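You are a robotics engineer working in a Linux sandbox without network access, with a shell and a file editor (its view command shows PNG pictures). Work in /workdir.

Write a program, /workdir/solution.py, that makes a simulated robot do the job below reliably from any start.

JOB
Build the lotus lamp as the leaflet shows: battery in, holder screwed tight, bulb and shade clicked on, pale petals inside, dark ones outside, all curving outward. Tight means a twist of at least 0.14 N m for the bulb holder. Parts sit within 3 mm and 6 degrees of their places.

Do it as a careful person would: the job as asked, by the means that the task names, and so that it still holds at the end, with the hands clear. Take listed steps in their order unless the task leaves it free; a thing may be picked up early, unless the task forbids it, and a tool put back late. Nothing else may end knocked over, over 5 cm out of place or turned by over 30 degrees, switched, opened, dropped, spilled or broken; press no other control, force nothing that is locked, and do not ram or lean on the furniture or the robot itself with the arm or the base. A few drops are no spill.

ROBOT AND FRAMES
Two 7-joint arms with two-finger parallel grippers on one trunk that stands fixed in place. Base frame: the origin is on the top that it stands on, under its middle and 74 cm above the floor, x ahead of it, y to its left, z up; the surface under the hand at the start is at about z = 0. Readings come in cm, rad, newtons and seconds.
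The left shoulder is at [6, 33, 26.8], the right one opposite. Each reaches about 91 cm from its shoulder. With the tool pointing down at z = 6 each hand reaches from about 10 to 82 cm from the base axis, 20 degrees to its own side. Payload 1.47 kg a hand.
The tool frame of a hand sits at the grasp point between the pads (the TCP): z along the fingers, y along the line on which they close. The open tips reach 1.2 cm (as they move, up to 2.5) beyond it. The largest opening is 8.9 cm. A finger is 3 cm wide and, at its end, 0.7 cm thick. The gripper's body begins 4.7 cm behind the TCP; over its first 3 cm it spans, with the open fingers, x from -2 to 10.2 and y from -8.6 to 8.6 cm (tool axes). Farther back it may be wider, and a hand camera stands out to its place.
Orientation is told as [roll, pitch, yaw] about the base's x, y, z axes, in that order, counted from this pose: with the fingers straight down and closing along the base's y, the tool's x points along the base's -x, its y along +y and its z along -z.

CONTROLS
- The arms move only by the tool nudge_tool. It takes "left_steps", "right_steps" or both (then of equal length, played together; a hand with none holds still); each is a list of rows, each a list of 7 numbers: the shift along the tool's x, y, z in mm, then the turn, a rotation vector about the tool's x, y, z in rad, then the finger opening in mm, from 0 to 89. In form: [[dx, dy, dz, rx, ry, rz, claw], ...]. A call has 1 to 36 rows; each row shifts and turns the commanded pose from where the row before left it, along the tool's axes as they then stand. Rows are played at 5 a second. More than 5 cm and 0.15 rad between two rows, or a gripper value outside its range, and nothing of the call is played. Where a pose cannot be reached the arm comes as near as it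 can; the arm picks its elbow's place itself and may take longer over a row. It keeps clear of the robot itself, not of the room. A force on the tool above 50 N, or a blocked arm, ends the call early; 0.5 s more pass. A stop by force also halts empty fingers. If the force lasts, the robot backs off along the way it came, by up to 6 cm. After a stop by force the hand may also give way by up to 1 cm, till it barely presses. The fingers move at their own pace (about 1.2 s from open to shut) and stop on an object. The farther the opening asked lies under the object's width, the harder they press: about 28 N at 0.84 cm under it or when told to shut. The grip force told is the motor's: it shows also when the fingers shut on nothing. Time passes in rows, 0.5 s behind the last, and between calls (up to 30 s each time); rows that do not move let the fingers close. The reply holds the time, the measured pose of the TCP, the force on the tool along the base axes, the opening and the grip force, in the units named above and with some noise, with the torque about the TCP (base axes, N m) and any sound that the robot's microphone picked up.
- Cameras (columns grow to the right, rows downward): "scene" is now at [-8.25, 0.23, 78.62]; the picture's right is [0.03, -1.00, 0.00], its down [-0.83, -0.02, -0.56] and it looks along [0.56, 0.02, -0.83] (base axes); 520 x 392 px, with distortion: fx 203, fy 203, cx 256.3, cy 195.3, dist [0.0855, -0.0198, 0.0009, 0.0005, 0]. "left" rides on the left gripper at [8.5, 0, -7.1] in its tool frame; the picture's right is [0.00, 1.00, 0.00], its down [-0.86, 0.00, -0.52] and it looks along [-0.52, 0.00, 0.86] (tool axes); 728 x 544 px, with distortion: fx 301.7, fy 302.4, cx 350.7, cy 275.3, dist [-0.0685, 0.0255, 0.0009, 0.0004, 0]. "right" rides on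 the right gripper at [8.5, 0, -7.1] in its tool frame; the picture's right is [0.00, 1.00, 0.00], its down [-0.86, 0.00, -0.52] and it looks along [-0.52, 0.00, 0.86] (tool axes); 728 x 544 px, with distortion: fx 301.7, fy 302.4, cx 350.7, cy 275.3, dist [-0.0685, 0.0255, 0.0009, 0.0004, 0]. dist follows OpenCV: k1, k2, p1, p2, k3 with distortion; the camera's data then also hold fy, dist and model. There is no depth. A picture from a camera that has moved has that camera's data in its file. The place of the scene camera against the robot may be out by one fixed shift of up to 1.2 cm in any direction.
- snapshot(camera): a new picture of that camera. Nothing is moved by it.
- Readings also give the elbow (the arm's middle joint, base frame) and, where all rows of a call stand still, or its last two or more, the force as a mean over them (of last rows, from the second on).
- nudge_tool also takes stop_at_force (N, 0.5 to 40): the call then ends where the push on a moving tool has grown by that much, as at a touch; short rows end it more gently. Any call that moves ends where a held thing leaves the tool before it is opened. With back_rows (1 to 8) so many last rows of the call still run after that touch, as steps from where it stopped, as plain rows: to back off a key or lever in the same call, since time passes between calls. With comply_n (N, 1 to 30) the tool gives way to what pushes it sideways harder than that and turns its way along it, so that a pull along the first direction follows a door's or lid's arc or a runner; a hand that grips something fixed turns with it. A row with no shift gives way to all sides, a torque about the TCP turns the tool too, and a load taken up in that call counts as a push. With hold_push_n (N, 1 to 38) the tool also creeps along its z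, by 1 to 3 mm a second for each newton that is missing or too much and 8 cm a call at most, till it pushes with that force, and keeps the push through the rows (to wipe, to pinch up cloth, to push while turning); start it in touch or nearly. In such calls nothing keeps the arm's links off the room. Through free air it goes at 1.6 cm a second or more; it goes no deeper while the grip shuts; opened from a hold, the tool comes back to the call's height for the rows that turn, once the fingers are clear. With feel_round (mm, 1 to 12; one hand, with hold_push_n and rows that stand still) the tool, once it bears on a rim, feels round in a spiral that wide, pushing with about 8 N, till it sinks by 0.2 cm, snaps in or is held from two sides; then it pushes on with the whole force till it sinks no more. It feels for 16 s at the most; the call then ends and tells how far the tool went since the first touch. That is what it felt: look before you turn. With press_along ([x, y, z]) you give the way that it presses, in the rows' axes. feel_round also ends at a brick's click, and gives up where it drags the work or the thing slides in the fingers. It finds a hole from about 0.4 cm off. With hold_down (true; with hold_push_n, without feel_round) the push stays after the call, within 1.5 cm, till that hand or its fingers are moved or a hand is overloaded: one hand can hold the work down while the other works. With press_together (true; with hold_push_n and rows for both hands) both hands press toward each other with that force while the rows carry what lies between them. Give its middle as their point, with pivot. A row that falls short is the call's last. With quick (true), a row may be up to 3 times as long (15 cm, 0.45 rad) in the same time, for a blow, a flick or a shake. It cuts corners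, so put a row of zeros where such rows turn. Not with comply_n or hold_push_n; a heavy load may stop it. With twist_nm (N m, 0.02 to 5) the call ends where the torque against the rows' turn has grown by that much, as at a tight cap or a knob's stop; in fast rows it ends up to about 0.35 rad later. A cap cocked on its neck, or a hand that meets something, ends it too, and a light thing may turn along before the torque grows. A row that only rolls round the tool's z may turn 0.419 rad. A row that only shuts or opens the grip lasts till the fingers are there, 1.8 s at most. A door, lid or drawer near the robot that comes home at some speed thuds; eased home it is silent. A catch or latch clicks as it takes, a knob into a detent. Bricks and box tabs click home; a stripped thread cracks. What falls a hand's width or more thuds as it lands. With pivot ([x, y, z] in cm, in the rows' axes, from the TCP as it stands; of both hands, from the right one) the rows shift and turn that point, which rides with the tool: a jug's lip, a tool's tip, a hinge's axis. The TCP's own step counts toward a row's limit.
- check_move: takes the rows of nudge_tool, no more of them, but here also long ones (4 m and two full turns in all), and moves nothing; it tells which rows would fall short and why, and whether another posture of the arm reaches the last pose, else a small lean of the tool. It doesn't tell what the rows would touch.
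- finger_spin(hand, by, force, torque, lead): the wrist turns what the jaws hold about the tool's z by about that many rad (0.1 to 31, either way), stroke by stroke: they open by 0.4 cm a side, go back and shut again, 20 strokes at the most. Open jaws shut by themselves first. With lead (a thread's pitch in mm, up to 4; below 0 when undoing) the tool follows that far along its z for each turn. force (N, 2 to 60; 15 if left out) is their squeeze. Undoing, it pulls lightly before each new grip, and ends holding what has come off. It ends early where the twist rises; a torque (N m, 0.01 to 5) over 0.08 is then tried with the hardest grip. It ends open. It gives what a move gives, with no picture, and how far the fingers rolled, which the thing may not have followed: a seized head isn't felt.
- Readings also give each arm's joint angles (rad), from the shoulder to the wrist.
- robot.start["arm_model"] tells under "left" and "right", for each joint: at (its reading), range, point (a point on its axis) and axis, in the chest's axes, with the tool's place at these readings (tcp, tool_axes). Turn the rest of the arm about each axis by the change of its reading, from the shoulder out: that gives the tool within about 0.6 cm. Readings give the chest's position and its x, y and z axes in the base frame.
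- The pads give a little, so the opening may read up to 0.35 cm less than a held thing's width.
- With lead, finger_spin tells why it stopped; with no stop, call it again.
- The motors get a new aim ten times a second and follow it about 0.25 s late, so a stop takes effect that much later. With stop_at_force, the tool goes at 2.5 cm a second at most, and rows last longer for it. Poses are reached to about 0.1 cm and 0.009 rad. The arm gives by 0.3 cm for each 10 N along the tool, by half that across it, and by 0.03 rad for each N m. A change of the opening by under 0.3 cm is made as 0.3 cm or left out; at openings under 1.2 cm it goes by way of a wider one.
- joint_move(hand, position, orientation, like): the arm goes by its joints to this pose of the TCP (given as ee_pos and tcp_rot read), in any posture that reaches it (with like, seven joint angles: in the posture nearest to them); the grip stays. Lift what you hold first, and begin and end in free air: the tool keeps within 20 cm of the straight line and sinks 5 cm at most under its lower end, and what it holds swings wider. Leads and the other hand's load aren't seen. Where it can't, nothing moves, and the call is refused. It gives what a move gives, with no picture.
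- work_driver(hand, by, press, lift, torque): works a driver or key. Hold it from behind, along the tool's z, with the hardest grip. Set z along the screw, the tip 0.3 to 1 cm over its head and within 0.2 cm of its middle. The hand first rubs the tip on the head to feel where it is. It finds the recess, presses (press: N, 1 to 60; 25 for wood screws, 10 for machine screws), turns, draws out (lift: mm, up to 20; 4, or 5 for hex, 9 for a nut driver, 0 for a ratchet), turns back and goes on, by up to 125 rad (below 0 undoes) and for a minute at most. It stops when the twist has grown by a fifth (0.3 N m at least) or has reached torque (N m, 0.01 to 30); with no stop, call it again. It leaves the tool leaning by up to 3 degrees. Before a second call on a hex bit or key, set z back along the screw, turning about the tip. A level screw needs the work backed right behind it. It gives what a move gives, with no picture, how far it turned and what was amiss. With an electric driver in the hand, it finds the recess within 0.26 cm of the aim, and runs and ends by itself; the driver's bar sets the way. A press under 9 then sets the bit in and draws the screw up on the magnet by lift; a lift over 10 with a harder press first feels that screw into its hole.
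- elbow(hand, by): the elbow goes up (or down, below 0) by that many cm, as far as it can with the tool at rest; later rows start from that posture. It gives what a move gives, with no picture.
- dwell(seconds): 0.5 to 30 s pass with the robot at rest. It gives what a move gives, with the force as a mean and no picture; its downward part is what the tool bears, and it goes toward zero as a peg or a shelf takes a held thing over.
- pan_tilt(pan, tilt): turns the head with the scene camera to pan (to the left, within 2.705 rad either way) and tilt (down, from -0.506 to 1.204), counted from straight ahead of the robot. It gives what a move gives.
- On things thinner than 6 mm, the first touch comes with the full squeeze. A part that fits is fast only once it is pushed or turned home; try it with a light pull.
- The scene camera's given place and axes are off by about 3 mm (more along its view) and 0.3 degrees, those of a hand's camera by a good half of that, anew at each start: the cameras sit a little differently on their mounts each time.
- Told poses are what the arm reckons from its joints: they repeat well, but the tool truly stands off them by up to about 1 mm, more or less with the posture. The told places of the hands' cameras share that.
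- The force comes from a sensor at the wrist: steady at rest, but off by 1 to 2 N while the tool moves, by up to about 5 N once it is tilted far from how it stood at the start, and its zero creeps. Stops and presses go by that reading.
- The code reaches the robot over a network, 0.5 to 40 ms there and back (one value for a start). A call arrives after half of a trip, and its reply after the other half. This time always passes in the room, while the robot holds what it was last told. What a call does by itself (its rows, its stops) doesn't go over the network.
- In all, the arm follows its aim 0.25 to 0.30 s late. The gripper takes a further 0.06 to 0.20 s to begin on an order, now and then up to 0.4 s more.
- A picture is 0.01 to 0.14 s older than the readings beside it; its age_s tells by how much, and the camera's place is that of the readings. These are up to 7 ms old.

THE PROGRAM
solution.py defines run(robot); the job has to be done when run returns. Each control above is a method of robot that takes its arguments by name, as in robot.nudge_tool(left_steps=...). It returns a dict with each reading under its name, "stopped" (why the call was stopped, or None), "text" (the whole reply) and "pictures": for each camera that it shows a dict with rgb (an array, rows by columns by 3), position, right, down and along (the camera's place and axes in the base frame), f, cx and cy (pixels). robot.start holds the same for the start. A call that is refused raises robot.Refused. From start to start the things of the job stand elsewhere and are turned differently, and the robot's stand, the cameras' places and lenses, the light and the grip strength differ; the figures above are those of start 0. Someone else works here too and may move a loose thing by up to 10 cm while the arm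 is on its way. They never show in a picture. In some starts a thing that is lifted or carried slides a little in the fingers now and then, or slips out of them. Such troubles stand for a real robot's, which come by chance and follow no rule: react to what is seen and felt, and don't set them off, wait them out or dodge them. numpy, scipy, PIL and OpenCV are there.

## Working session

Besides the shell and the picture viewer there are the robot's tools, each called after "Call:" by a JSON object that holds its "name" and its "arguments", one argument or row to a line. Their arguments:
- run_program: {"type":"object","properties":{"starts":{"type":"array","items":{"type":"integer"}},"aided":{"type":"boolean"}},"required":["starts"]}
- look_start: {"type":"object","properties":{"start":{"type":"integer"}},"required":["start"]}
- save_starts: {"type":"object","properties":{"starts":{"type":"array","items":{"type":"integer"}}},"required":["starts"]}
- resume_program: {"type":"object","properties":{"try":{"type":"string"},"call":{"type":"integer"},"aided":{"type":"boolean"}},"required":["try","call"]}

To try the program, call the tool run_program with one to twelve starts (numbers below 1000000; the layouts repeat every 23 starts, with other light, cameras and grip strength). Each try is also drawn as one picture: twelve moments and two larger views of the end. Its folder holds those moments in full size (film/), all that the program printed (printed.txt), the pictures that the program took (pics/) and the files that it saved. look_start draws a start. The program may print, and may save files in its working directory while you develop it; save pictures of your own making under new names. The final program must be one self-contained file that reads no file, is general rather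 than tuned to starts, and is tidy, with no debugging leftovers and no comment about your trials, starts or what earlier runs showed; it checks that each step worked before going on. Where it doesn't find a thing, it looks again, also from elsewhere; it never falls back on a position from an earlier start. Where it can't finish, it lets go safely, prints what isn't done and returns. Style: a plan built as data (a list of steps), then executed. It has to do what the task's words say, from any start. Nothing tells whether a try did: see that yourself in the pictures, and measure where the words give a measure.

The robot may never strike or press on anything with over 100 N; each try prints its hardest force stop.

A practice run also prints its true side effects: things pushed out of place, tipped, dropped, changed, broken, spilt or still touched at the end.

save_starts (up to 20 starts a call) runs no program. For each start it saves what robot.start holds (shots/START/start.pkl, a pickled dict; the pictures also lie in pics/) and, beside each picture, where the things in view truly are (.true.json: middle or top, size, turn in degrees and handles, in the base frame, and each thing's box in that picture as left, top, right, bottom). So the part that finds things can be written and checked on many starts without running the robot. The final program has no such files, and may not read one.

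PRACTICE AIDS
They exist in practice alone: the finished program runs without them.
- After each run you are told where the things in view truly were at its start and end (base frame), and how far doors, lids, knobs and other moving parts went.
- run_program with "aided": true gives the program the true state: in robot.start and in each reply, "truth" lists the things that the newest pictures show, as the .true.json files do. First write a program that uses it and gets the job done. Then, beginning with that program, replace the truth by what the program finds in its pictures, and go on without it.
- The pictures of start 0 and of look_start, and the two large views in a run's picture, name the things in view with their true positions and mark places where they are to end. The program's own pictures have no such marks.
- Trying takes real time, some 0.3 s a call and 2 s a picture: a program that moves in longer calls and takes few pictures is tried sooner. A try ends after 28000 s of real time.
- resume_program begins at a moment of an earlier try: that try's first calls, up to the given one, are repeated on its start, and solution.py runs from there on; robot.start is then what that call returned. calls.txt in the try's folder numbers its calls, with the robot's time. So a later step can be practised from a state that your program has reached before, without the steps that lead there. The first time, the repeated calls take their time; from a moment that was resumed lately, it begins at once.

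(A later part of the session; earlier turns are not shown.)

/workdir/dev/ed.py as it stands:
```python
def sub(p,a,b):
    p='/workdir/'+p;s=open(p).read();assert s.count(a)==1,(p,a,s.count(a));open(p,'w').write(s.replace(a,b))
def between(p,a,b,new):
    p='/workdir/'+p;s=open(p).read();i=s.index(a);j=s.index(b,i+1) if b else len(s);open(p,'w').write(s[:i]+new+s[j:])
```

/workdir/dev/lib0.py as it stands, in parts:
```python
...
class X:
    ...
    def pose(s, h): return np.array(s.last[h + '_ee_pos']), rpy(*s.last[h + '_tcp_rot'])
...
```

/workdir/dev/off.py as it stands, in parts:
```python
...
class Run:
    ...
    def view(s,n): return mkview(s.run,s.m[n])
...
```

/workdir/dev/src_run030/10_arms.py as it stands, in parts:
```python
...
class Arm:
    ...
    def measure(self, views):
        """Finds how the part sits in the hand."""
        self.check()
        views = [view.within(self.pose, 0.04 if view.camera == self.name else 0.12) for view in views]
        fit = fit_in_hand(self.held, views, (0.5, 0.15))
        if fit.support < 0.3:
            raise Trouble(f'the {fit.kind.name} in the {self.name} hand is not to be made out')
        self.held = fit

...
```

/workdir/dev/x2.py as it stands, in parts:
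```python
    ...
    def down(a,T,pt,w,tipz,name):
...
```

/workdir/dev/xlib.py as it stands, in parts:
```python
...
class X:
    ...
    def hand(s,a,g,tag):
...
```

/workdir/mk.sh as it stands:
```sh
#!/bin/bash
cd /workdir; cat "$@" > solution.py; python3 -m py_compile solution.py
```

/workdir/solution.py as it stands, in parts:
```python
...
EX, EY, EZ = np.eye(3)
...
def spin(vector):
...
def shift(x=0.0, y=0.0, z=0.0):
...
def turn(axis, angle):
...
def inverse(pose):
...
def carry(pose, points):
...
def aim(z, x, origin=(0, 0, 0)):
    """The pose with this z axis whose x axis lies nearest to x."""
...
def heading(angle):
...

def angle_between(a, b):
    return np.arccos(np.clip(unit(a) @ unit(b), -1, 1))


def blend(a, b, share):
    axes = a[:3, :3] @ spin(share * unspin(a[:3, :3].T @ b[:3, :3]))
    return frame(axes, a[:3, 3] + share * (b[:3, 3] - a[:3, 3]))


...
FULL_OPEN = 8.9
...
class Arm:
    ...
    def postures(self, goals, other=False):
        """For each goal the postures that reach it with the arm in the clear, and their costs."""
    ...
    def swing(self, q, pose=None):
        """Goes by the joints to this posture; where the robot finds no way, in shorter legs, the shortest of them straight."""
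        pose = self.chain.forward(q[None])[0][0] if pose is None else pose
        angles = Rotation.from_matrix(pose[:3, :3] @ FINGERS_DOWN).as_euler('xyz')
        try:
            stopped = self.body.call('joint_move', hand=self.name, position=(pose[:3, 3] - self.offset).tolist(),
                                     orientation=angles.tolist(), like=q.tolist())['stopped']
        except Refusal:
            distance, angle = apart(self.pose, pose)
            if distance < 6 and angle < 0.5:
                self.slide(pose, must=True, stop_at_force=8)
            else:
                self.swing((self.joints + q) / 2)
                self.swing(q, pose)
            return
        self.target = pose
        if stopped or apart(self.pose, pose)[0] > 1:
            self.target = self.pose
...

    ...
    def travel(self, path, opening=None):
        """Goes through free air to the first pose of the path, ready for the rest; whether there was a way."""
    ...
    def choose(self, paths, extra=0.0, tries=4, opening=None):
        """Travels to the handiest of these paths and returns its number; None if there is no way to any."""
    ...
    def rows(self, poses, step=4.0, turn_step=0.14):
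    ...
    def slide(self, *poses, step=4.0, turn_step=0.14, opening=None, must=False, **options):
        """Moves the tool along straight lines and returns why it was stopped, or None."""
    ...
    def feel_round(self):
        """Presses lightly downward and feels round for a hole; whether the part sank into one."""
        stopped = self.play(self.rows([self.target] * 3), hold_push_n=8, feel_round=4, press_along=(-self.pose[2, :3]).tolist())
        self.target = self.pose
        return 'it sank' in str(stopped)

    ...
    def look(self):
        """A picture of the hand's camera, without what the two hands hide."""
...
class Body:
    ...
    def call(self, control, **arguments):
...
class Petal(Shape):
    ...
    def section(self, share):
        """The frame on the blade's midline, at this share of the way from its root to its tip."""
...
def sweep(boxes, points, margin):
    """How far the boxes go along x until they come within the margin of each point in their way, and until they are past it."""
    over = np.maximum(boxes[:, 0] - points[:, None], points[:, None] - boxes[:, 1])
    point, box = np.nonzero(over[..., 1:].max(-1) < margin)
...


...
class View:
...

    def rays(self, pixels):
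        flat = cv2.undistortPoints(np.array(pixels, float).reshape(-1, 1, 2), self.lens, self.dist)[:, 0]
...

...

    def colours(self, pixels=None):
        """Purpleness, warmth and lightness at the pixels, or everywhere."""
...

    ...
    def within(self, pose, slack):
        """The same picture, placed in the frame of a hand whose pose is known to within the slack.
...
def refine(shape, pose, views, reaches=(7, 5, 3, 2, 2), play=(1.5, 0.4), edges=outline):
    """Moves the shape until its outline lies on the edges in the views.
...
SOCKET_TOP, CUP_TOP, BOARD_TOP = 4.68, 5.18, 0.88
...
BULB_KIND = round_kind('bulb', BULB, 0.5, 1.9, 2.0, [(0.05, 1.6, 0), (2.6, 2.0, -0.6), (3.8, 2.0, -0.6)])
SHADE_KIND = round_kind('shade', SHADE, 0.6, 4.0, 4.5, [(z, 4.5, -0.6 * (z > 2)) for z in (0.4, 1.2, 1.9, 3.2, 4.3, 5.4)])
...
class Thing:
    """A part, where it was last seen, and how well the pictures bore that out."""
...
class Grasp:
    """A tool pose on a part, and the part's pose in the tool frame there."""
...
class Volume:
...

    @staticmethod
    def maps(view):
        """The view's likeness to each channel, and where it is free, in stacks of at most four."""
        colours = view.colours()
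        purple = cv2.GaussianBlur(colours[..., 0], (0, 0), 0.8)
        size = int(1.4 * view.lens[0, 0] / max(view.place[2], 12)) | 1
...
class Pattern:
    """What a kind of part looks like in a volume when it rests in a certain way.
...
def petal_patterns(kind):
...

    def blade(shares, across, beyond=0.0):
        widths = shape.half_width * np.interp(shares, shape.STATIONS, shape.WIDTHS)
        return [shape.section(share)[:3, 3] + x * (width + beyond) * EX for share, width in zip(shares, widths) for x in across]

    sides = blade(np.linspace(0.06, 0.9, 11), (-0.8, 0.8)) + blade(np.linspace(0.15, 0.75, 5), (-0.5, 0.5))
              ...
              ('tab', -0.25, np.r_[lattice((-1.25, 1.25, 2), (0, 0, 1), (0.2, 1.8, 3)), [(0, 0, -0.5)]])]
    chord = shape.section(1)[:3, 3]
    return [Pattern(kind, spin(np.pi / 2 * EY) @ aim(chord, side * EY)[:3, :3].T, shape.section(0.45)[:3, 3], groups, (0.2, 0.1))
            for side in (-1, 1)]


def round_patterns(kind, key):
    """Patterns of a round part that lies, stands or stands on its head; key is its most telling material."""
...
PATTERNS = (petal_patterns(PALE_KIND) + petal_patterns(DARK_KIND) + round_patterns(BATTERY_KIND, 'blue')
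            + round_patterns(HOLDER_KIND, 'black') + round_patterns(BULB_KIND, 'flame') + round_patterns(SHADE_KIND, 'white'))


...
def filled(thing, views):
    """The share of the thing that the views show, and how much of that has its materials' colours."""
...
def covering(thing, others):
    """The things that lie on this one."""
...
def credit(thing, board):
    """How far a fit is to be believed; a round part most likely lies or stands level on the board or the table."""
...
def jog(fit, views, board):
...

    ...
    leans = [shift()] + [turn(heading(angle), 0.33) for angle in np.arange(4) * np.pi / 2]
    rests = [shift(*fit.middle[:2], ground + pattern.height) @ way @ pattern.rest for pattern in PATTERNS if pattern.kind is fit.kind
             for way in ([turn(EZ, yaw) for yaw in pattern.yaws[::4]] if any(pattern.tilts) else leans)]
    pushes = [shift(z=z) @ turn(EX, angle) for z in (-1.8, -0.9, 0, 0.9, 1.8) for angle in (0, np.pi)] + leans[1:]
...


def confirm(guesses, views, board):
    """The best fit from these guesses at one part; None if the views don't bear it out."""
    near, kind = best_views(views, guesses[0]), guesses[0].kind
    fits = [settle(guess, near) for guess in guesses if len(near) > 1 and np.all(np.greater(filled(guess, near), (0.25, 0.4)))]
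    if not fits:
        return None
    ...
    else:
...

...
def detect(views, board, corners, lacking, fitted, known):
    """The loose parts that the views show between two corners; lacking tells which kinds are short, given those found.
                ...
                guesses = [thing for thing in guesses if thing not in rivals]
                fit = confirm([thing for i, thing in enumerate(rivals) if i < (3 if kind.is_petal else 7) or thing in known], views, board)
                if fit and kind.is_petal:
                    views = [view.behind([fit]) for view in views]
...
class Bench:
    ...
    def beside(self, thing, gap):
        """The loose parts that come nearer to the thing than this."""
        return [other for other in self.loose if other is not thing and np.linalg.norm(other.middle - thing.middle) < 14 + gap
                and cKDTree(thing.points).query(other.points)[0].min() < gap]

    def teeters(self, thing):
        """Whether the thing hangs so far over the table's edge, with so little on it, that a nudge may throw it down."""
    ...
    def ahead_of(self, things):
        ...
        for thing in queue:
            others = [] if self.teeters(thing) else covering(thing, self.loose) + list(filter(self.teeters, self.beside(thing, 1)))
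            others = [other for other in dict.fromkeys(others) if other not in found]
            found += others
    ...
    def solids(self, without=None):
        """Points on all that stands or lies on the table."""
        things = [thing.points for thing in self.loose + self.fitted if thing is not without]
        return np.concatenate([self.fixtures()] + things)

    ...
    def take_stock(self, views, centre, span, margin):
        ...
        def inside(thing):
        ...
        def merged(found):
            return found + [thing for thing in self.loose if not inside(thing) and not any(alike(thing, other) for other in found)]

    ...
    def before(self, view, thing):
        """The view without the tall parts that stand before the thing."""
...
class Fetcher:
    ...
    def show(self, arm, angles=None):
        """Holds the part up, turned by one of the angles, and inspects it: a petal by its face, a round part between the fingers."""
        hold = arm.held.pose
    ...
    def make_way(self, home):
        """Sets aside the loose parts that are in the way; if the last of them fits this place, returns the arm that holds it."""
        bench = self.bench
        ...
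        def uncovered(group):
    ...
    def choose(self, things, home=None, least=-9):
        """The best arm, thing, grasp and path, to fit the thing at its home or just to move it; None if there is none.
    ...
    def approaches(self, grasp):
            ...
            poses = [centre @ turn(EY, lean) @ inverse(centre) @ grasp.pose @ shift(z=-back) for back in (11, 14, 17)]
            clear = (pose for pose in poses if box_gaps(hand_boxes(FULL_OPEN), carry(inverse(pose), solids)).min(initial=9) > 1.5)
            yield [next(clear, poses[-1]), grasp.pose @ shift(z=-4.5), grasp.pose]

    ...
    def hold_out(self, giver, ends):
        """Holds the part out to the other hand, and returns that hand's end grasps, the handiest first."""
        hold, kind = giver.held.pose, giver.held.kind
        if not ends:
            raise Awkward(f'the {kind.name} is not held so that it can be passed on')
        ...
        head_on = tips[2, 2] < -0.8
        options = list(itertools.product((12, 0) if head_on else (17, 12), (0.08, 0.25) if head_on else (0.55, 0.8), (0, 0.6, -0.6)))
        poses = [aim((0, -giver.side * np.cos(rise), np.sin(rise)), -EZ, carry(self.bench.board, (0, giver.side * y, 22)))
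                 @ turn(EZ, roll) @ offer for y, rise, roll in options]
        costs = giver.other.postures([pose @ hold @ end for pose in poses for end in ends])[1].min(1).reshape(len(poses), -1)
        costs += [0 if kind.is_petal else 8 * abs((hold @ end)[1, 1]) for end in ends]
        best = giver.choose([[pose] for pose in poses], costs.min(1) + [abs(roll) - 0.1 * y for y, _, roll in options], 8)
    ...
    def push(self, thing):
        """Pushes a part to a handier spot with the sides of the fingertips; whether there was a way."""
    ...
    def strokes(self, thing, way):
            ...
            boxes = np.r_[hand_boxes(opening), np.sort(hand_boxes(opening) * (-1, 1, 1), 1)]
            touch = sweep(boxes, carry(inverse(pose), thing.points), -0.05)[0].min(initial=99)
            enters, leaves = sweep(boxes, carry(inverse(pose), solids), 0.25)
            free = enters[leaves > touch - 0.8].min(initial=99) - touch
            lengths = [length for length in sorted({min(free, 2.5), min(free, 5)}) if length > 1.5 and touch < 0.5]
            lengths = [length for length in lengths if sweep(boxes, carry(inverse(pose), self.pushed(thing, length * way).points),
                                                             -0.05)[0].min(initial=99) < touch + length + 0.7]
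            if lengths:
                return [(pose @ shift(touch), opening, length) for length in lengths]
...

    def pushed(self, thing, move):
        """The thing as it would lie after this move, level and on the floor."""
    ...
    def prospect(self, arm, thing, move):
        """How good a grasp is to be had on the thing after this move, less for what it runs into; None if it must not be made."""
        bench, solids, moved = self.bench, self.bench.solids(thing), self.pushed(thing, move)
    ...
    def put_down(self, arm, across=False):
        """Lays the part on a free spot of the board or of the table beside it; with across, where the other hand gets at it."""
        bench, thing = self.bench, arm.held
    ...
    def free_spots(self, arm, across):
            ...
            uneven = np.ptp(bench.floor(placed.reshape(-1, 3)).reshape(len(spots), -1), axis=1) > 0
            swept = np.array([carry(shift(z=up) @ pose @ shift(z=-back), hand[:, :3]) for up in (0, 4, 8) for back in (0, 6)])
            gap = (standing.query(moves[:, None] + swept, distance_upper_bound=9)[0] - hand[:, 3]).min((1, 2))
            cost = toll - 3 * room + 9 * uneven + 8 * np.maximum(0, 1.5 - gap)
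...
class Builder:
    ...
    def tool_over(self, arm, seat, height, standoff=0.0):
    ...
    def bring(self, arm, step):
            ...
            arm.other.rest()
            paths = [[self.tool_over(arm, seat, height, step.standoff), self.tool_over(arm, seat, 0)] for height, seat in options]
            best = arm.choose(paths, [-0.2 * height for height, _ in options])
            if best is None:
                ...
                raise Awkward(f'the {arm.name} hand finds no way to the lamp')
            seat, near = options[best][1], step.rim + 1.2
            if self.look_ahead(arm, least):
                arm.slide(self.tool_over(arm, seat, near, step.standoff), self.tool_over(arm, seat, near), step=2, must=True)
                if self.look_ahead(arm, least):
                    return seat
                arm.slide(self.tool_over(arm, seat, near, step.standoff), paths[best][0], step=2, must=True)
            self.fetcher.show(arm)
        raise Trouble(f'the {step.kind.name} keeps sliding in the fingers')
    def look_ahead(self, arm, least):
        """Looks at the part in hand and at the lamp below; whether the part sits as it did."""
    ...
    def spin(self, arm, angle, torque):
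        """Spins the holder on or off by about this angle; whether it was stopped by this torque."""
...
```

```bash
cd /workdir && awk 'length>120 && length<=125 {print FILENAME":"FNR": "$0}' src/*.py
```

```text
src/10_arms.py:127:         centres = np.stack(bulge + [shoulder + 14 * up, shoulder + 20 * up, elbow + 4 * axes[:, 3], elbow - 4 * axes[:, 3]]
src/10_arms.py:289:         paths = [path for path in paths if (cdist(carry(path[0], ours[:, :3]), theirs[0]) - radii - ours[:, 3:]).min() > 0.5]
src/10_arms.py:290:         return None if not paths or self.choose(paths, opening=None if self.held else FULL_OPEN) is None else self.look()
src/10_arms.py:307:             stopped = self.body.call('nudge_tool', **{f'{self.name}_steps': rows[first:first + 36]}, **options)['stopped']
src/10_arms.py:387:         views, play = [view.within(self.pose, 0.04 if view.camera == self.name else 0.12) for view in views], (0.5, 0.15)
src/20_shapes.py:106:     body = [[(-2.6, -5.6, -7.7), (2.6, 5.6, -4.7)], [(-4, -5.6, -16), (4, 5.6, -7.2)], [(5.5, -2.4, -11), (10.4, 2.4, -5.6)]]
src/30_views.py:115:     """The shape's visible edges: points, their pixels, their outward normals in the picture, and the material inside."""
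src/35_base.py:44:     disc = [disc[np.hypot(disc[:, 0], disc[:, 1]) < 9], [9.25 * heading(a) + 2.45 * EZ for a in np.arange(0, 6.28, 0.05)]]
src/35_base.py:45:     sockets = [carry(pose, lattice((-1.15, 1.15, 5), (-0.74, 0.74, 3), (-1, 0, 2))) for pose in sum(SOCKETS.values(), [])]
src/35_base.py:50:     """Points on the stands, the leaflet and the window sill, in the board's frame: the one that the base has at first."""
src/35_base.py:60:     """The height of the board or the table under points in the board's frame; beyond the table there is room below it."""
src/35_base.py:66: BOARD = np.array([spot for spot in lattice((-14, 19, 23), (-40, 40, 54), (BOARD_TOP, 0, 1)) if np.hypot(*spot[:2]) > 12])
src/40_kinds.py:24:     sides = [(z * EZ, None, across, merit) for z, across, merit in sides] + [(shape.middle, EZ, 2 * shape.middle[2], -0.8)]
src/40_kinds.py:30:     sides = [(z * EZ, EX, 1.6, merit) for z, merit in ((0.4, 0.25), (-0.1, 0.1), (-0.6, -0.3))] + [(0.4 * EZ, EY, 0.8, 0.0)]
src/40_kinds.py:40: SHADE_KIND = round_kind('shade', SHADE, 0.6, 4.0, 4.5, [(z, 4.5, -0.6 * (z > 2)) for z in (0.4, 1.2, 1.9, 3.2, 4.3, 5.4)])
src/40_kinds.py:69:     return np.concatenate([lattice(*[(a, b, int((b - a) / (0.6 if high[2] > -2 else 1.5)) + 2) for a, b in zip(low, high)])
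src/40_kinds.py:90:     corners = carry(tips, [(x, side * y / 2, 0) for x in (-1.4, 0, 1.4) for side in (-1, 1) for y in (width, opening + 1.4)])
src/45_find.py:37:         vein = np.clip(2.5 * (filled - purple) / np.maximum(filled, 0.3) - 0.15, 0, 1) * (filled > 0.35) * (purple > -0.05)
src/45_find.py:63:         self.weights = np.float32(np.concatenate([[weight / len(points)] * len(points) for _, weight, points in groups]))
src/45_find.py:143:     order = np.argsort([np.linalg.norm(view.place - thing.middle) / (share + 1e-3) for view, share in zip(views, shown)])
src/45_find.py:164:     return Thing(thing.kind, *refine(thing.kind.shape, thing.pose, views, reaches, (place, place, place, tilt, tilt, roll)))
src/45_find.py:255:     centre, axis = (shape.skin.mean(0), shape.section(1)[:3, 3] - 0.8 * EZ) if thing.kind.is_petal else (shape.middle, EX)
src/45_find.py:272:     up, down = (cv2.matchTemplate(ink, turned_text, cv2.TM_CCORR).max() for turned_text in (text, text[::-1, ::-1].copy()))
src/45_find.py:321:     good = credit(fit, board) > (0.42 if kind.is_petal else 0.3) and filled(fit, near)[1] > (0.58 if kind.is_petal else 0.5)
src/45_find.py:329:     guesses = [pattern.climb(volume, seed, chance, 0.5 if heights else 0.03) for pattern in PATTERNS if pattern.kind is kind
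src/45_find.py:337:     The known parts are tried as guesses too. Parts that others cover are found, or at least suspected, in a second round.
src/45_find.py:346:             guesses = guess(kind, volume, least if kind.is_petal else 0.3) + [thing for thing in known if thing.kind is kind]
src/50_bench.py:27:         """Whether the thing hangs so far over the table's edge, with so little on it, that a nudge may throw it down."""
src/50_bench.py:135:         self.loose = merged(detect([view for view in views if view], self.board, (centre - span, centre + span), lacking,
src/60_hands.py:104:         """Picks up the handiest part for this place; if there is none, it sets aside or pushes what it can, to make one."""
src/60_hands.py:128:                 if choice or group is None and may_push and any(self.push(thing) for thing in uncovered(things + covers)):
src/60_hands.py:267:         best = next((i for i, goal in enumerate(goals) if taker.travel([goal @ shift(z=-7), goal], kind.width + 1.6)), None)
src/60_hands.py:277:         taker.held, taker.grasp = Thing(kind, inverse(taker.pose) @ part), Grasp(goal, inverse(ends[best]), kind.width, True)
src/60_hands.py:294:         poses = [aim((0, -giver.side * np.cos(rise), np.sin(rise)), -EZ, carry(self.bench.board, (0, giver.side * y, 22)))
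src/60_hands.py:296:         costs = giver.other.postures([pose @ hold @ end for pose in poses for end in ends])[1].min(1).reshape(len(poses), -1)
src/60_hands.py:298:         best = giver.choose([[pose] for pose in poses], costs.min(1) + [abs(roll) - 0.1 * y for y, _, roll in options], 8)
src/60_hands.py:375:         walled = np.mean([floor_height(after + 1.5 * heading(angle)) > after[:, 2] for angle in np.arange(4) * np.pi / 2])
src/60_hands.py:414:         toll += 0.5 * np.maximum(-arm.side * spots[:, 1] - 20, 0) + across * 0.5 * np.clip(arm.side * spots[:, 1] - 8, 0, 12)
src/70_plan.py:19: PLAN += [Step(f'{kind.name} in socket {k + 1}', kind, SOCKETS[kind.shape][k] @ shift(z=-1.78), 1.78, 0.0, 'leave', standoff)
src/70_plan.py:110:                 arm.slide(self.tool_over(arm, seat, near, step.standoff), self.tool_over(arm, seat, near), step=2, must=True)
src/70_plan.py:168:         """The tool's pose, turned as it is now, in the end grasp on a round part that stands this high over its seat."""
```

```bash
cd /workdir && cp solution.py /tmp/before.py && cd dev && cat > e35.py <<'EOF'
from ed import *
H,A,S,V,B,K,F,N,D,P=['src/'+n+'.py' for n in '00_head 10_arms 20_shapes 30_views 35_base 40_kinds 45_find 50_bench 60_hands 70_plan'.split()]
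between(H,"def angle_between","def blend","")
between(V,"    def rays(self","    def colours","")
# arms
sub(A,'''"""Goes by the joints to this posture; where the robot finds no way, in shorter legs, the shortest of them straight."""''',
      '''"""Goes by the joints to this posture; if the robot finds no way, in shorter legs, the shortest straight."""''')
sub(A,"hold_push_n=8, feel_round=4, press_along=(-self.pose[2, :3]).tolist())","hold_push_n=8, feel_round=4,\n                            press_along=(-self.pose[2, :3]).tolist())")
sub(A,"""np.stack(bulge + [shoulder + 14 * up, shoulder + 20 * up, elbow + 4 * axes[:, 3], elbow - 4 * axes[:, 3]]
""","""np.stack(bulge + [shoulder + 14 * up, shoulder + 20 * up]
                           + [elbow + 4 * axes[:, 3], elbow - 4 * axes[:, 3]]
""")
sub(A,"paths = [path for path in paths if (cdist(","paths = [path for path in paths\n                 if (cdist(")
sub(A,"""        return None if not paths or self.choose(paths, opening=None if self.held else FULL_OPEN) is None else self.look()
""","""        if not paths or self.choose(paths, opening=None if self.held else FULL_OPEN) is None:
            return None
        return self.look()
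""")
sub(A,"""            stopped = self.body.call('nudge_tool', **{f'{self.name}_steps': rows[first:first + 36]}, **options)['stopped']
""","""            steps = {f'{self.name}_steps': rows[first:first + 36]}
            stopped = self.body.call('nudge_tool', **steps, **options)['stopped']
""")
sub(A,"""        views, play = [view.within(self.pose, 0.04 if view.camera == self.name else 0.12) for view in views], (0.5, 0.15)
""","""        views = [view.within(self.pose, 0.04 if view.camera == self.name else 0.12) for view in views]
        play = 0.5, 0.15
""")
# shapes, views
sub(S,'''"""How far the boxes go along x until they come within the margin of each point in their way, and until they are past it."""''',
      '''"""How far the boxes go along x until they are within the margin of each point in their way, and past it."""''')
sub(S,"(4, 5.6, -7.2)], [(5.5,","(4, 5.6, -7.2)],\n            [(5.5,")
sub(V,"points, their pixels, their outward normals in the picture, and the material inside.","points, their pixels, their outward normals there, and the material inside.")
# base
sub(B,"< 9], [9.25 * heading(a)","< 9],\n            [9.25 * heading(a)")
sub(B,"(-1, 0, 2))) for pose in sum(","(-1, 0, 2)))\n               for pose in sum(")
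sub(B,"in the board's frame: the one that the base has at first.","in the board's frame, which is the base's at first.")
sub(B,"The height of the board or the table under points in the board's frame; beyond the table there is room below it.","The height of the board or the table under points in the board's frame; below zero beyond the table.")
sub(B,"(BOARD_TOP, 0, 1)) if np.hypot(*spot[:2]) > 12])","(BOARD_TOP, 0, 1))\n                  if np.hypot(*spot[:2]) > 12])")
# kinds
sub(K,"in sides] + [(shape.middle, EZ, 2 * shape.middle[2], -0.8)]","in sides]\n    sides += [(shape.middle, EZ, 2 * shape.middle[2], -0.8)]")
sub(K,"(-0.6, -0.3))] + [(0.4 * EZ, EY, 0.8, 0.0)]","(-0.6, -0.3))]\n    sides += [(0.4 * EZ, EY, 0.8, 0.0)]")
sub(K,"0.6, 4.0, 4.5, [(z,","0.6, 4.0, 4.5,\n                        [(z,")
sub(K,"else 1.5)) + 2) for a, b in zip(low, high)])","else 1.5)) + 2)\n                                     for a, b in zip(low, high)])")
sub(K,"[(x, side * y / 2, 0) for x in (-1.4, 0, 1.4) for side","[(x, side * y / 2, 0)\n                           for x in (-1.4, 0, 1.4) for side")
# find
sub(F,"(width + beyond) * EX for share, width","(width + beyond) * EX\n                for share, width")
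sub(F,"""    chord = shape.section(1)[:3, 3]
    return [Pattern(kind, spin(np.pi / 2 * EY) @ aim(chord, side * EY)[:3, :3].T, shape.section(0.45)[:3, 3], groups, (0.2, 0.1))
""","""    chord, centre = (shape.section(share)[:3, 3] for share in (1, 0.45))
    return [Pattern(kind, spin(np.pi / 2 * EY) @ aim(chord, side * EY)[:3, :3].T, centre, groups, (0.2, 0.1))
""")
sub(F,"round_patterns(BULB_KIND, 'flame') + round_patterns(SHADE_KIND","round_patterns(BULB_KIND, 'flame')\n            + round_patterns(SHADE_KIND")
sub(F,"@ pattern.rest for pattern in PATTERNS if pattern.kind is fit.kind","@ pattern.rest\n             for pattern in PATTERNS if pattern.kind is fit.kind")
sub(F,"for guess in guesses if len(near) > 1","for guess in guesses\n            if len(near) > 1")
sub(F,"""                fit = confirm([thing for i, thing in enumerate(rivals) if i < (3 if kind.is_petal else 7) or thing in known], views, board)
""","""                tried = [thing for i, thing in enumerate(rivals) if i < (3 if kind.is_petal else 7) or thing in known]
                fit = confirm(tried, views, board)
""")
sub(F,"- 0.15, 0, 1) * (filled > 0.35) * (purple > -0.05)","- 0.15, 0, 1)\n        vein *= (filled > 0.35) & (purple > -0.05)")
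sub(F,"* len(points) for _, weight, points in groups]))","* len(points)\n                                                  for _, weight, points in groups]))")
sub(F,"(share + 1e-3) for view, share","(share + 1e-3)\n                        for view, share")
sub(F,"""    return Thing(thing.kind, *refine(thing.kind.shape, thing.pose, views, reaches, (place, place, place, tilt, tilt, roll)))
""","""    play = place, place, place, tilt, tilt, roll
    return Thing(thing.kind, *refine(thing.kind.shape, thing.pose, views, reaches, play))
""")
sub(F,"""    centre, axis = (shape.skin.mean(0), shape.section(1)[:3, 3] - 0.8 * EZ) if thing.kind.is_petal else (shape.middle, EX)
""","""    centre, axis = shape.middle, EX
    if thing.kind.is_petal:
        centre, axis = shape.skin.mean(0), shape.section(1)[:3, 3] - 0.8 * EZ
""")
sub(F,"(cv2.matchTemplate(ink, turned_text, cv2.TM_CCORR).max() for turned_text in (","(cv2.matchTemplate(ink, lettering, cv2.TM_CCORR).max() for lettering in (")
sub(F,"""    good = credit(fit, board) > (0.42 if kind.is_petal else 0.3) and filled(fit, near)[1] > (0.58 if kind.is_petal else 0.5)
""","""    least_credit, least_fill = (0.42, 0.58) if kind.is_petal else (0.3, 0.5)
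    good = credit(fit, board) > least_credit and filled(fit, near)[1] > least_fill
""")
sub(F,"0.5 if heights else 0.03) for pattern in PATTERNS","0.5 if heights else 0.03)\n               for pattern in PATTERNS")
sub(F,"Parts that others cover are found, or at least suspected, in a second round.","Covered parts are found, or at least suspected, in a second round.")
sub(F,"least if kind.is_petal else 0.3) + [thing for thing in known","least if kind.is_petal else 0.3)\n            guesses += [thing for thing in known")
# bench
sub(N,"""        return [other for other in self.loose if other is not thing and np.linalg.norm(other.middle - thing.middle) < 14 + gap
""","""        return [other for other in self.loose
                if other is not thing and np.linalg.norm(other.middle - thing.middle) < 14 + gap
""")
sub(N,"""            others = [] if self.teeters(thing) else covering(thing, self.loose) + list(filter(self.teeters, self.beside(thing, 1)))
""","""            if self.teeters(thing):
                continue
            others = covering(thing, self.loose) + list(filter(self.teeters, self.beside(thing, 1)))
""")
sub(N,"for thing in self.loose if not inside(thing) and not any","for thing in self.loose\n                            if not inside(thing) and not any")
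sub(N,"Whether the thing hangs so far over the table's edge, with so little on it, that a nudge may throw it down.","Whether the thing hangs so far over the table's edge, with so little on it, that a nudge may drop it.")
sub(N,"""        self.loose = merged(detect([view for view in views if view], self.board, (centre - span, centre + span), lacking,
                                   self.fitted, [thing for thing in self.loose if inside(thing)]))
""","""        self.loose = merged(detect([view for view in views if view], self.board, (centre - span, centre + span),
                                   lacking, self.fitted, [thing for thing in self.loose if inside(thing)]))
""")
# hands
sub(D,"Holds the part up, turned by one of the angles, and inspects it: a petal by its face, a round part between the fingers.","Holds the part up, turned by one of the angles, and inspects it: a petal's face, a round part's side.")
sub(D,"Sets aside the loose parts that are in the way; if the last of them fits this place, returns the arm that holds it.","Sets aside the loose parts that are in the way; if the last fits this place, returns the arm holding it.")
sub(D,"clear = (pose for pose in poses if box_gaps","clear = (pose for pose in poses\n                     if box_gaps")
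sub(D,"""        options = list(itertools.product((12, 0) if head_on else (17, 12), (0.08, 0.25) if head_on else (0.55, 0.8), (0, 0.6, -0.6)))
        poses = [aim((0, -giver.side * np.cos(rise), np.sin(rise)), -EZ, carry(self.bench.board, (0, giver.side * y, 22)))
                 @ turn(EZ, roll) @ offer for y, rise, roll in options]
        costs = giver.other.postures([pose @ hold @ end for pose in poses for end in ends])[1].min(1).reshape(len(poses), -1)
""","""        places, rises = ((12, 0), (0.08, 0.25)) if head_on else ((17, 12), (0.55, 0.8))
        options = list(itertools.product(places, rises, (0, 0.6, -0.6)))
        poses = [aim((0, -side * np.cos(rise), np.sin(rise)), -EZ, carry(self.bench.board, (0, side * y, 22)))
                 @ turn(EZ, roll) @ offer for y, rise, roll in options]
        costs = giver.other.postures([pose @ hold @ end for pose in poses for end in ends])[1]
        costs = costs.min(1).reshape(len(poses), -1)
""")
sub(D,"        hold, kind = giver.held.pose, giver.held.kind\n","        hold, kind, side = giver.held.pose, giver.held.kind, giver.side\n")
sub(D,"""        best = giver.choose([[pose] for pose in poses], costs.min(1) + [abs(roll) - 0.1 * y for y, _, roll in options], 8)
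""","""        extra = costs.min(1) + [abs(roll) - 0.1 * y for y, _, roll in options]
        best = giver.choose([[pose] for pose in poses], extra, 8)
""")
sub(D,"""            touch = sweep(boxes, carry(inverse(pose), thing.points), -0.05)[0].min(initial=99)
""","""            touch = self.first_touch(boxes, pose, thing)
""")
sub(D,"""            lengths = [length for length in lengths if sweep(boxes, carry(inverse(pose), self.pushed(thing, length * way).points),
                                                             -0.05)[0].min(initial=99) < touch + length + 0.7]
""","""            lengths = [length for length in lengths
                       if self.first_touch(boxes, pose, self.pushed(thing, length * way)) < touch + length + 0.7]
""")
sub(D,"""    def pushed(self, thing, move):""","""    @staticmethod
    def first_touch(boxes, pose, thing):
        return sweep(boxes, carry(inverse(pose), thing.points), -0.05)[0].min(initial=99)

    def pushed(self, thing, move):""")
sub(D,"How good a grasp is to be had on the thing after this move, less for what it runs into; None if it must not be made.","How good a grasp the thing offers after this move, less for what it runs into; None if it is unsafe.")
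sub(D,"Lays the part on a free spot of the board or of the table beside it; with across, where the other hand gets at it.","Lays the part on a free spot of the board or the table; with across, where the other hand gets at it.")
sub(D,"@ shift(z=-back), hand[:, :3]) for up in","@ shift(z=-back), hand[:, :3])\n                              for up in")
sub(D,"Picks up the handiest part for this place; if there is none, it sets aside or pushes what it can, to make one.","Picks up the handiest part for this place; if there is none, sets aside or pushes parts to make one.")
sub(D,"""                if choice or group is None and may_push and any(self.push(thing) for thing in uncovered(things + covers)):
""","""                if choice or group is None and may_push and any(map(self.push, uncovered(things + covers))):
""")
sub(D,"""        best = next((i for i, goal in enumerate(goals) if taker.travel([goal @ shift(z=-7), goal], kind.width + 1.6)), None)
""","""        best = next((i for i, goal in enumerate(goals)
                     if taker.travel([goal @ shift(z=-7), goal], kind.width + 1.6)), None)
""")
sub(D,"""        taker.held, taker.grasp = Thing(kind, inverse(taker.pose) @ part), Grasp(goal, inverse(ends[best]), kind.width, True)
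        giver.held = None
""","""        taker.held, giver.held = Thing(kind, inverse(taker.pose) @ part), None
        taker.grasp = Grasp(goal, inverse(ends[best]), kind.width, True)
""")
sub(D,"> after[:, 2] for angle in","> after[:, 2]\n                          for angle in")
sub(D,"- 20, 0) + across * 0.5 *","- 20, 0)\n        toll += across * 0.5 *")
# plan
sub(P,"self.tool_over(arm, seat, 0)] for height, seat in options]","self.tool_over(arm, seat, 0)]\n                     for height, seat in options]")
sub(P,"""SOCKETS[kind.shape][k] @ shift(z=-1.78), 1.78, 0.0, 'leave', standoff)
""","""SOCKETS[kind.shape][k] @ shift(z=-1.78),
              1.78, 0.0, 'leave', standoff)
""")
sub(P,"""            seat, near = options[best][1], step.rim + 1.2
            if self.look_ahead(arm, least):
                arm.slide(self.tool_over(arm, seat, near, step.standoff), self.tool_over(arm, seat, near), step=2, must=True)
                if self.look_ahead(arm, least):
                    return seat
                arm.slide(self.tool_over(arm, seat, near, step.standoff), paths[best][0], step=2, must=True)
""","""            seat = options[best][1]
            near = functools.partial(self.tool_over, arm, seat, step.rim + 1.2)
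            if self.look_ahead(arm, least):
                arm.slide(near(step.standoff), near(), step=2, must=True)
                if self.look_ahead(arm, least):
                    return seat
                arm.slide(near(step.standoff), paths[best][0], step=2, must=True)
""")
sub(P,"in the end grasp on a round part that stands this high over its seat.","in the end grasp on a round part this high over its seat.")
EOF
python e35.py && cd .. && ./mk.sh src/*.py && awk 'length>120 {print FILENAME":"FNR": "$0}' src/*.py; python - <<'EOF'
import ast,difflib
def norm(p):
    t=ast.parse(open(p).read())
    for n in ast.walk(t):
        if isinstance(n,(ast.FunctionDef,ast.ClassDef,ast.Module)) and ast.get_docstring(n): n.body=n.body[1:] or [ast.Pass()]
    return ast.unparse(t).split('\n')
for l in difflib.unified_diff(norm('/tmp/before.py'),norm('/workdir/solution.py'),n=0,lineterm=''):
    if l[0] in '+-': print(l[:170])
EOF
```

```text
--- 
+++ 
-
-def angle_between(a, b):
-    return np.arccos(np.clip(unit(a) @ unit(b), -1, 1))
-        centres = np.stack(bulge + [shoulder + 14 * up, shoulder + 20 * up, elbow + 4 * axes[:, 3], elbow - 4 * axes[:, 3]] + [wrist + back * s for s in (0.8, 0.55, 0.28
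+        centres = np.stack(bulge + [shoulder + 14 * up, shoulder + 20 * up] + [elbow + 4 * axes[:, 3], elbow - 4 * axes[:, 3]] + [wrist + back * s for s in (0.8, 0.55, 0
-        return None if not paths or self.choose(paths, opening=None if self.held else FULL_OPEN) is None else self.look()
+        if not paths or self.choose(paths, opening=None if self.held else FULL_OPEN) is None:
+            return None
+        return self.look()
-            stopped = self.body.call('nudge_tool', **{f'{self.name}_steps': rows[first:first + 36]}, **options)['stopped']
+            steps = {f'{self.name}_steps': rows[first:first + 36]}
+            stopped = self.body.call('nudge_tool', **steps, **options)['stopped']
-        views, play = ([view.within(self.pose, 0.04 if view.camera == self.name else 0.12) for view in views], (0.5, 0.15))
+        views = [view.within(self.pose, 0.04 if view.camera == self.name else 0.12) for view in views]
+        play = (0.5, 0.15)
-
-    def rays(self, pixels):
-        flat = cv2.undistortPoints(np.array(pixels, float).reshape(-1, 1, 2), self.lens, self.dist)[:, 0]
-        return unit(np.c_[flat, np.ones(len(flat))] @ self.pose[:3, :3].T)
-
-    def at_height(self, pixels, z):
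-        rays = self.rays(pixels)
-        return self.place + rays * ((z - self.place[2]) / np.minimum(rays[:, 2], -0.05))[:, None]
-    sides = [(z * EZ, None, across, merit) for z, across, merit in sides] + [(shape.middle, EZ, 2 * shape.middle[2], -0.8)]
+    sides = [(z * EZ, None, across, merit) for z, across, merit in sides]
+    sides += [(shape.middle, EZ, 2 * shape.middle[2], -0.8)]
-    sides = [(z * EZ, EX, 1.6, merit) for z, merit in ((0.4, 0.25), (-0.1, 0.1), (-0.6, -0.3))] + [(0.4 * EZ, EY, 0.8, 0.0)]
+    sides = [(z * EZ, EX, 1.6, merit) for z, merit in ((0.4, 0.25), (-0.1, 0.1), (-0.6, -0.3))]
+    sides += [(0.4 * EZ, EY, 0.8, 0.0)]
-        vein = np.clip(2.5 * (filled - purple) / np.maximum(filled, 0.3) - 0.15, 0, 1) * (filled > 0.35) * (purple > -0.05)
+        vein = np.clip(2.5 * (filled - purple) / np.maximum(filled, 0.3) - 0.15, 0, 1)
+        vein *= (filled > 0.35) & (purple > -0.05)
-    chord = shape.section(1)[:3, 3]
-    return [Pattern(kind, spin(np.pi / 2 * EY) @ aim(chord, side * EY)[:3, :3].T, shape.section(0.45)[:3, 3], groups, (0.2, 0.1)) for side in (-1, 1)]
+    chord, centre = (shape.section(share)[:3, 3] for share in (1, 0.45))
+    return [Pattern(kind, spin(np.pi / 2 * EY) @ aim(chord, side * EY)[:3, :3].T, centre, groups, (0.2, 0.1)) for side in (-1, 1)]
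-    return Thing(thing.kind, *refine(thing.kind.shape, thing.pose, views, reaches, (place, place, place, tilt, tilt, roll)))
+    play = (place, place, place, tilt, tilt, roll)
+    return Thing(thing.kind, *refine(thing.kind.shape, thing.pose, views, reaches, play))
-    centre, axis = (shape.skin.mean(0), shape.section(1)[:3, 3] - 0.8 * EZ) if thing.kind.is_petal else (shape.middle, EX)
+    centre, axis = (shape.middle, EX)
+    if thing.kind.is_petal:
+        centre, axis = (shape.skin.mean(0), shape.section(1)[:3, 3] - 0.8 * EZ)
-    up, down = (cv2.matchTemplate(ink, turned_text, cv2.TM_CCORR).max() for turned_text in (text, text[::-1, ::-1].copy()))
+    up, down = (cv2.matchTemplate(ink, lettering, cv2.TM_CCORR).max() for lettering in (text, text[::-1, ::-1].copy()))
-    good = credit(fit, board) > (0.42 if kind.is_petal else 0.3) and filled(fit, near)[1] > (0.58 if kind.is_petal else 0.5)
+    least_credit, least_fill = (0.42, 0.58) if kind.is_petal else (0.3, 0.5)
+    good = credit(fit, board) > least_credit and filled(fit, near)[1] > least_fill
-            guesses = guess(kind, volume, least if kind.is_petal else 0.3) + [thing for thing in known if thing.kind is kind]
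+            guesses = guess(kind, volume, least if kind.is_petal else 0.3)
+            guesses += [thing for thing in known if thing.kind is kind]
-                fit = confirm([thing for i, thing in enumerate(rivals) if i < (3 if kind.is_petal else 7) or thing in known], views, board)
+                tried = [thing for i, thing in enumerate(rivals) if i < (3 if kind.is_petal else 7) or thing in known]
+                fit = confirm(tried, views, board)
-            others = [] if self.teeters(thing) else covering(thing, self.loose) + list(filter(self.teeters, self.beside(thing, 1)))
+            if self.teeters(thing):
+                continue
+            others = covering(thing, self.loose) + list(filter(self.teeters, self.beside(thing, 1)))
-                if choice or (group is None and may_push and any((self.push(thing) for thing in uncovered(things + covers)))):
+                if choice or (group is None and may_push and any(map(self.push, uncovered(things + covers)))):
-        taker.held, taker.grasp = (Thing(kind, inverse(taker.pose) @ part), Grasp(goal, inverse(ends[best]), kind.width, True))
-        giver.held = None
+        taker.held, giver.held = (Thing(kind, inverse(taker.pose) @ part), None)
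+        taker.grasp = Grasp(goal, inverse(ends[best]), kind.width, True)
-        hold, kind = (giver.held.pose, giver.held.kind)
+        hold, kind, side = (giver.held.pose, giver.held.kind, giver.side)
-        options = list(itertools.product((12, 0) if head_on else (17, 12), (0.08, 0.25) if head_on else (0.55, 0.8), (0, 0.6, -0.6)))
-        poses = [aim((0, -giver.side * np.cos(rise), np.sin(rise)), -EZ, carry(self.bench.board, (0, giver.side * y, 22))) @ turn(EZ, roll) @ offer for y, rise, roll in 
-        costs = giver.other.postures([pose @ hold @ end for pose in poses for end in ends])[1].min(1).reshape(len(poses), -1)
+        places, rises = ((12, 0), (0.08, 0.25)) if head_on else ((17, 12), (0.55, 0.8))
+        options = list(itertools.product(places, rises, (0, 0.6, -0.6)))
+        poses = [aim((0, -side * np.cos(rise), np.sin(rise)), -EZ, carry(self.bench.board, (0, side * y, 22))) @ turn(EZ, roll) @ offer for y, rise, roll in options]
+        costs = giver.other.postures([pose @ hold @ end for pose in poses for end in ends])[1]
+        costs = costs.min(1).reshape(len(poses), -1)
-        best = giver.choose([[pose] for pose in poses], costs.min(1) + [abs(roll) - 0.1 * y for y, _, roll in options], 8)
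+        extra = costs.min(1) + [abs(roll) - 0.1 * y for y, _, roll in options]
+        best = giver.choose([[pose] for pose in poses], extra, 8)
-            touch = sweep(boxes, carry(inverse(pose), thing.points), -0.05)[0].min(initial=99)
+            touch = self.first_touch(boxes, pose, thing)
-            lengths = [length for length in lengths if sweep(boxes, carry(inverse(pose), self.pushed(thing, length * way).points), -0.05)[0].min(initial=99) < touch + le
+            lengths = [length for length in lengths if self.first_touch(boxes, pose, self.pushed(thing, length * way)) < touch + length + 0.7]
+
+    @staticmethod
+    def first_touch(boxes, pose, thing):
+        return sweep(boxes, carry(inverse(pose), thing.points), -0.05)[0].min(initial=99)
-        toll += 0.5 * np.maximum(-arm.side * spots[:, 1] - 20, 0) + across * 0.5 * np.clip(arm.side * spots[:, 1] - 8, 0, 12)
+        toll += 0.5 * np.maximum(-arm.side * spots[:, 1] - 20, 0)
+        toll += across * 0.5 * np.clip(arm.side * spots[:, 1] - 8, 0, 12)
-            seat, near = (options[best][1], step.rim + 1.2)
+            seat = options[best][1]
+            near = functools.partial(self.tool_over, arm, seat, step.rim + 1.2)
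-                arm.slide(self.tool_over(arm, seat, near, step.standoff), self.tool_over(arm, seat, near), step=2, must=True)
+                arm.slide(near(step.standoff), near(), step=2, must=True)
-                arm.slide(self.tool_over(arm, seat, near, step.standoff), paths[best][0], step=2, must=True)
+                arm.slide(near(step.standoff), paths[best][0], step=2, must=True)
```

```bash
cd /workdir/dev && cat runs23.txt | tr '\n' ' ' | cut -c1-500; echo; R=($(cat runs23.txt)); (python t_plan.py ${R[@]:0:3} > /tmp/p1.txt 2>&1 &  python t_plan.py ${R[@]:9:3} > /tmp/p2.txt 2>&1; wait); grep -v "^   " /tmp/p1.txt /tmp/p2.txt | cut -c1-200; cd .. && ./mk.sh src/*.py dev/devlib.py dev/log.py
```

```text
046_start460 040_start116 040_start117 045_start233 040_start119 045_start235 040_start121 046_start467 046_start468 040_start124 040_start125 040_start126 046_start472 044_start1002 040_start129 045_start245 046_start476 046_start477 046_start478 045_start249 040_start135 046_start481 046_start482 

/tmp/p1.txt:046_start460 20 t 988 calls 585 cpu 54 picks 21 worst merits [1.   1.09 1.13 1.41]
/tmp/p1.txt:040_start116 20 t 1038 calls 619 cpu 57 picks 22 worst merits [0.37 1.28 1.35 1.45]
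/tmp/p1.txt:040_start117 20 t 976 calls 590 cpu 40 picks 21 worst merits [0.81 1.18 1.37 1.5 ]
/tmp/p2.txt:040_start124 20 t 1120 calls 657 cpu 56 picks 24 worst merits [0.83 0.84 1.08 1.25]
/tmp/p2.txt:040_start125 20 t 1067 calls 641 cpu 49 picks 23 worst merits [0.67 1.32 1.47 1.53]
/tmp/p2.txt:040_start126 20 t 1002 calls 604 cpu 49 picks 22 worst merits [1.03 1.2  1.24 1.38]
```

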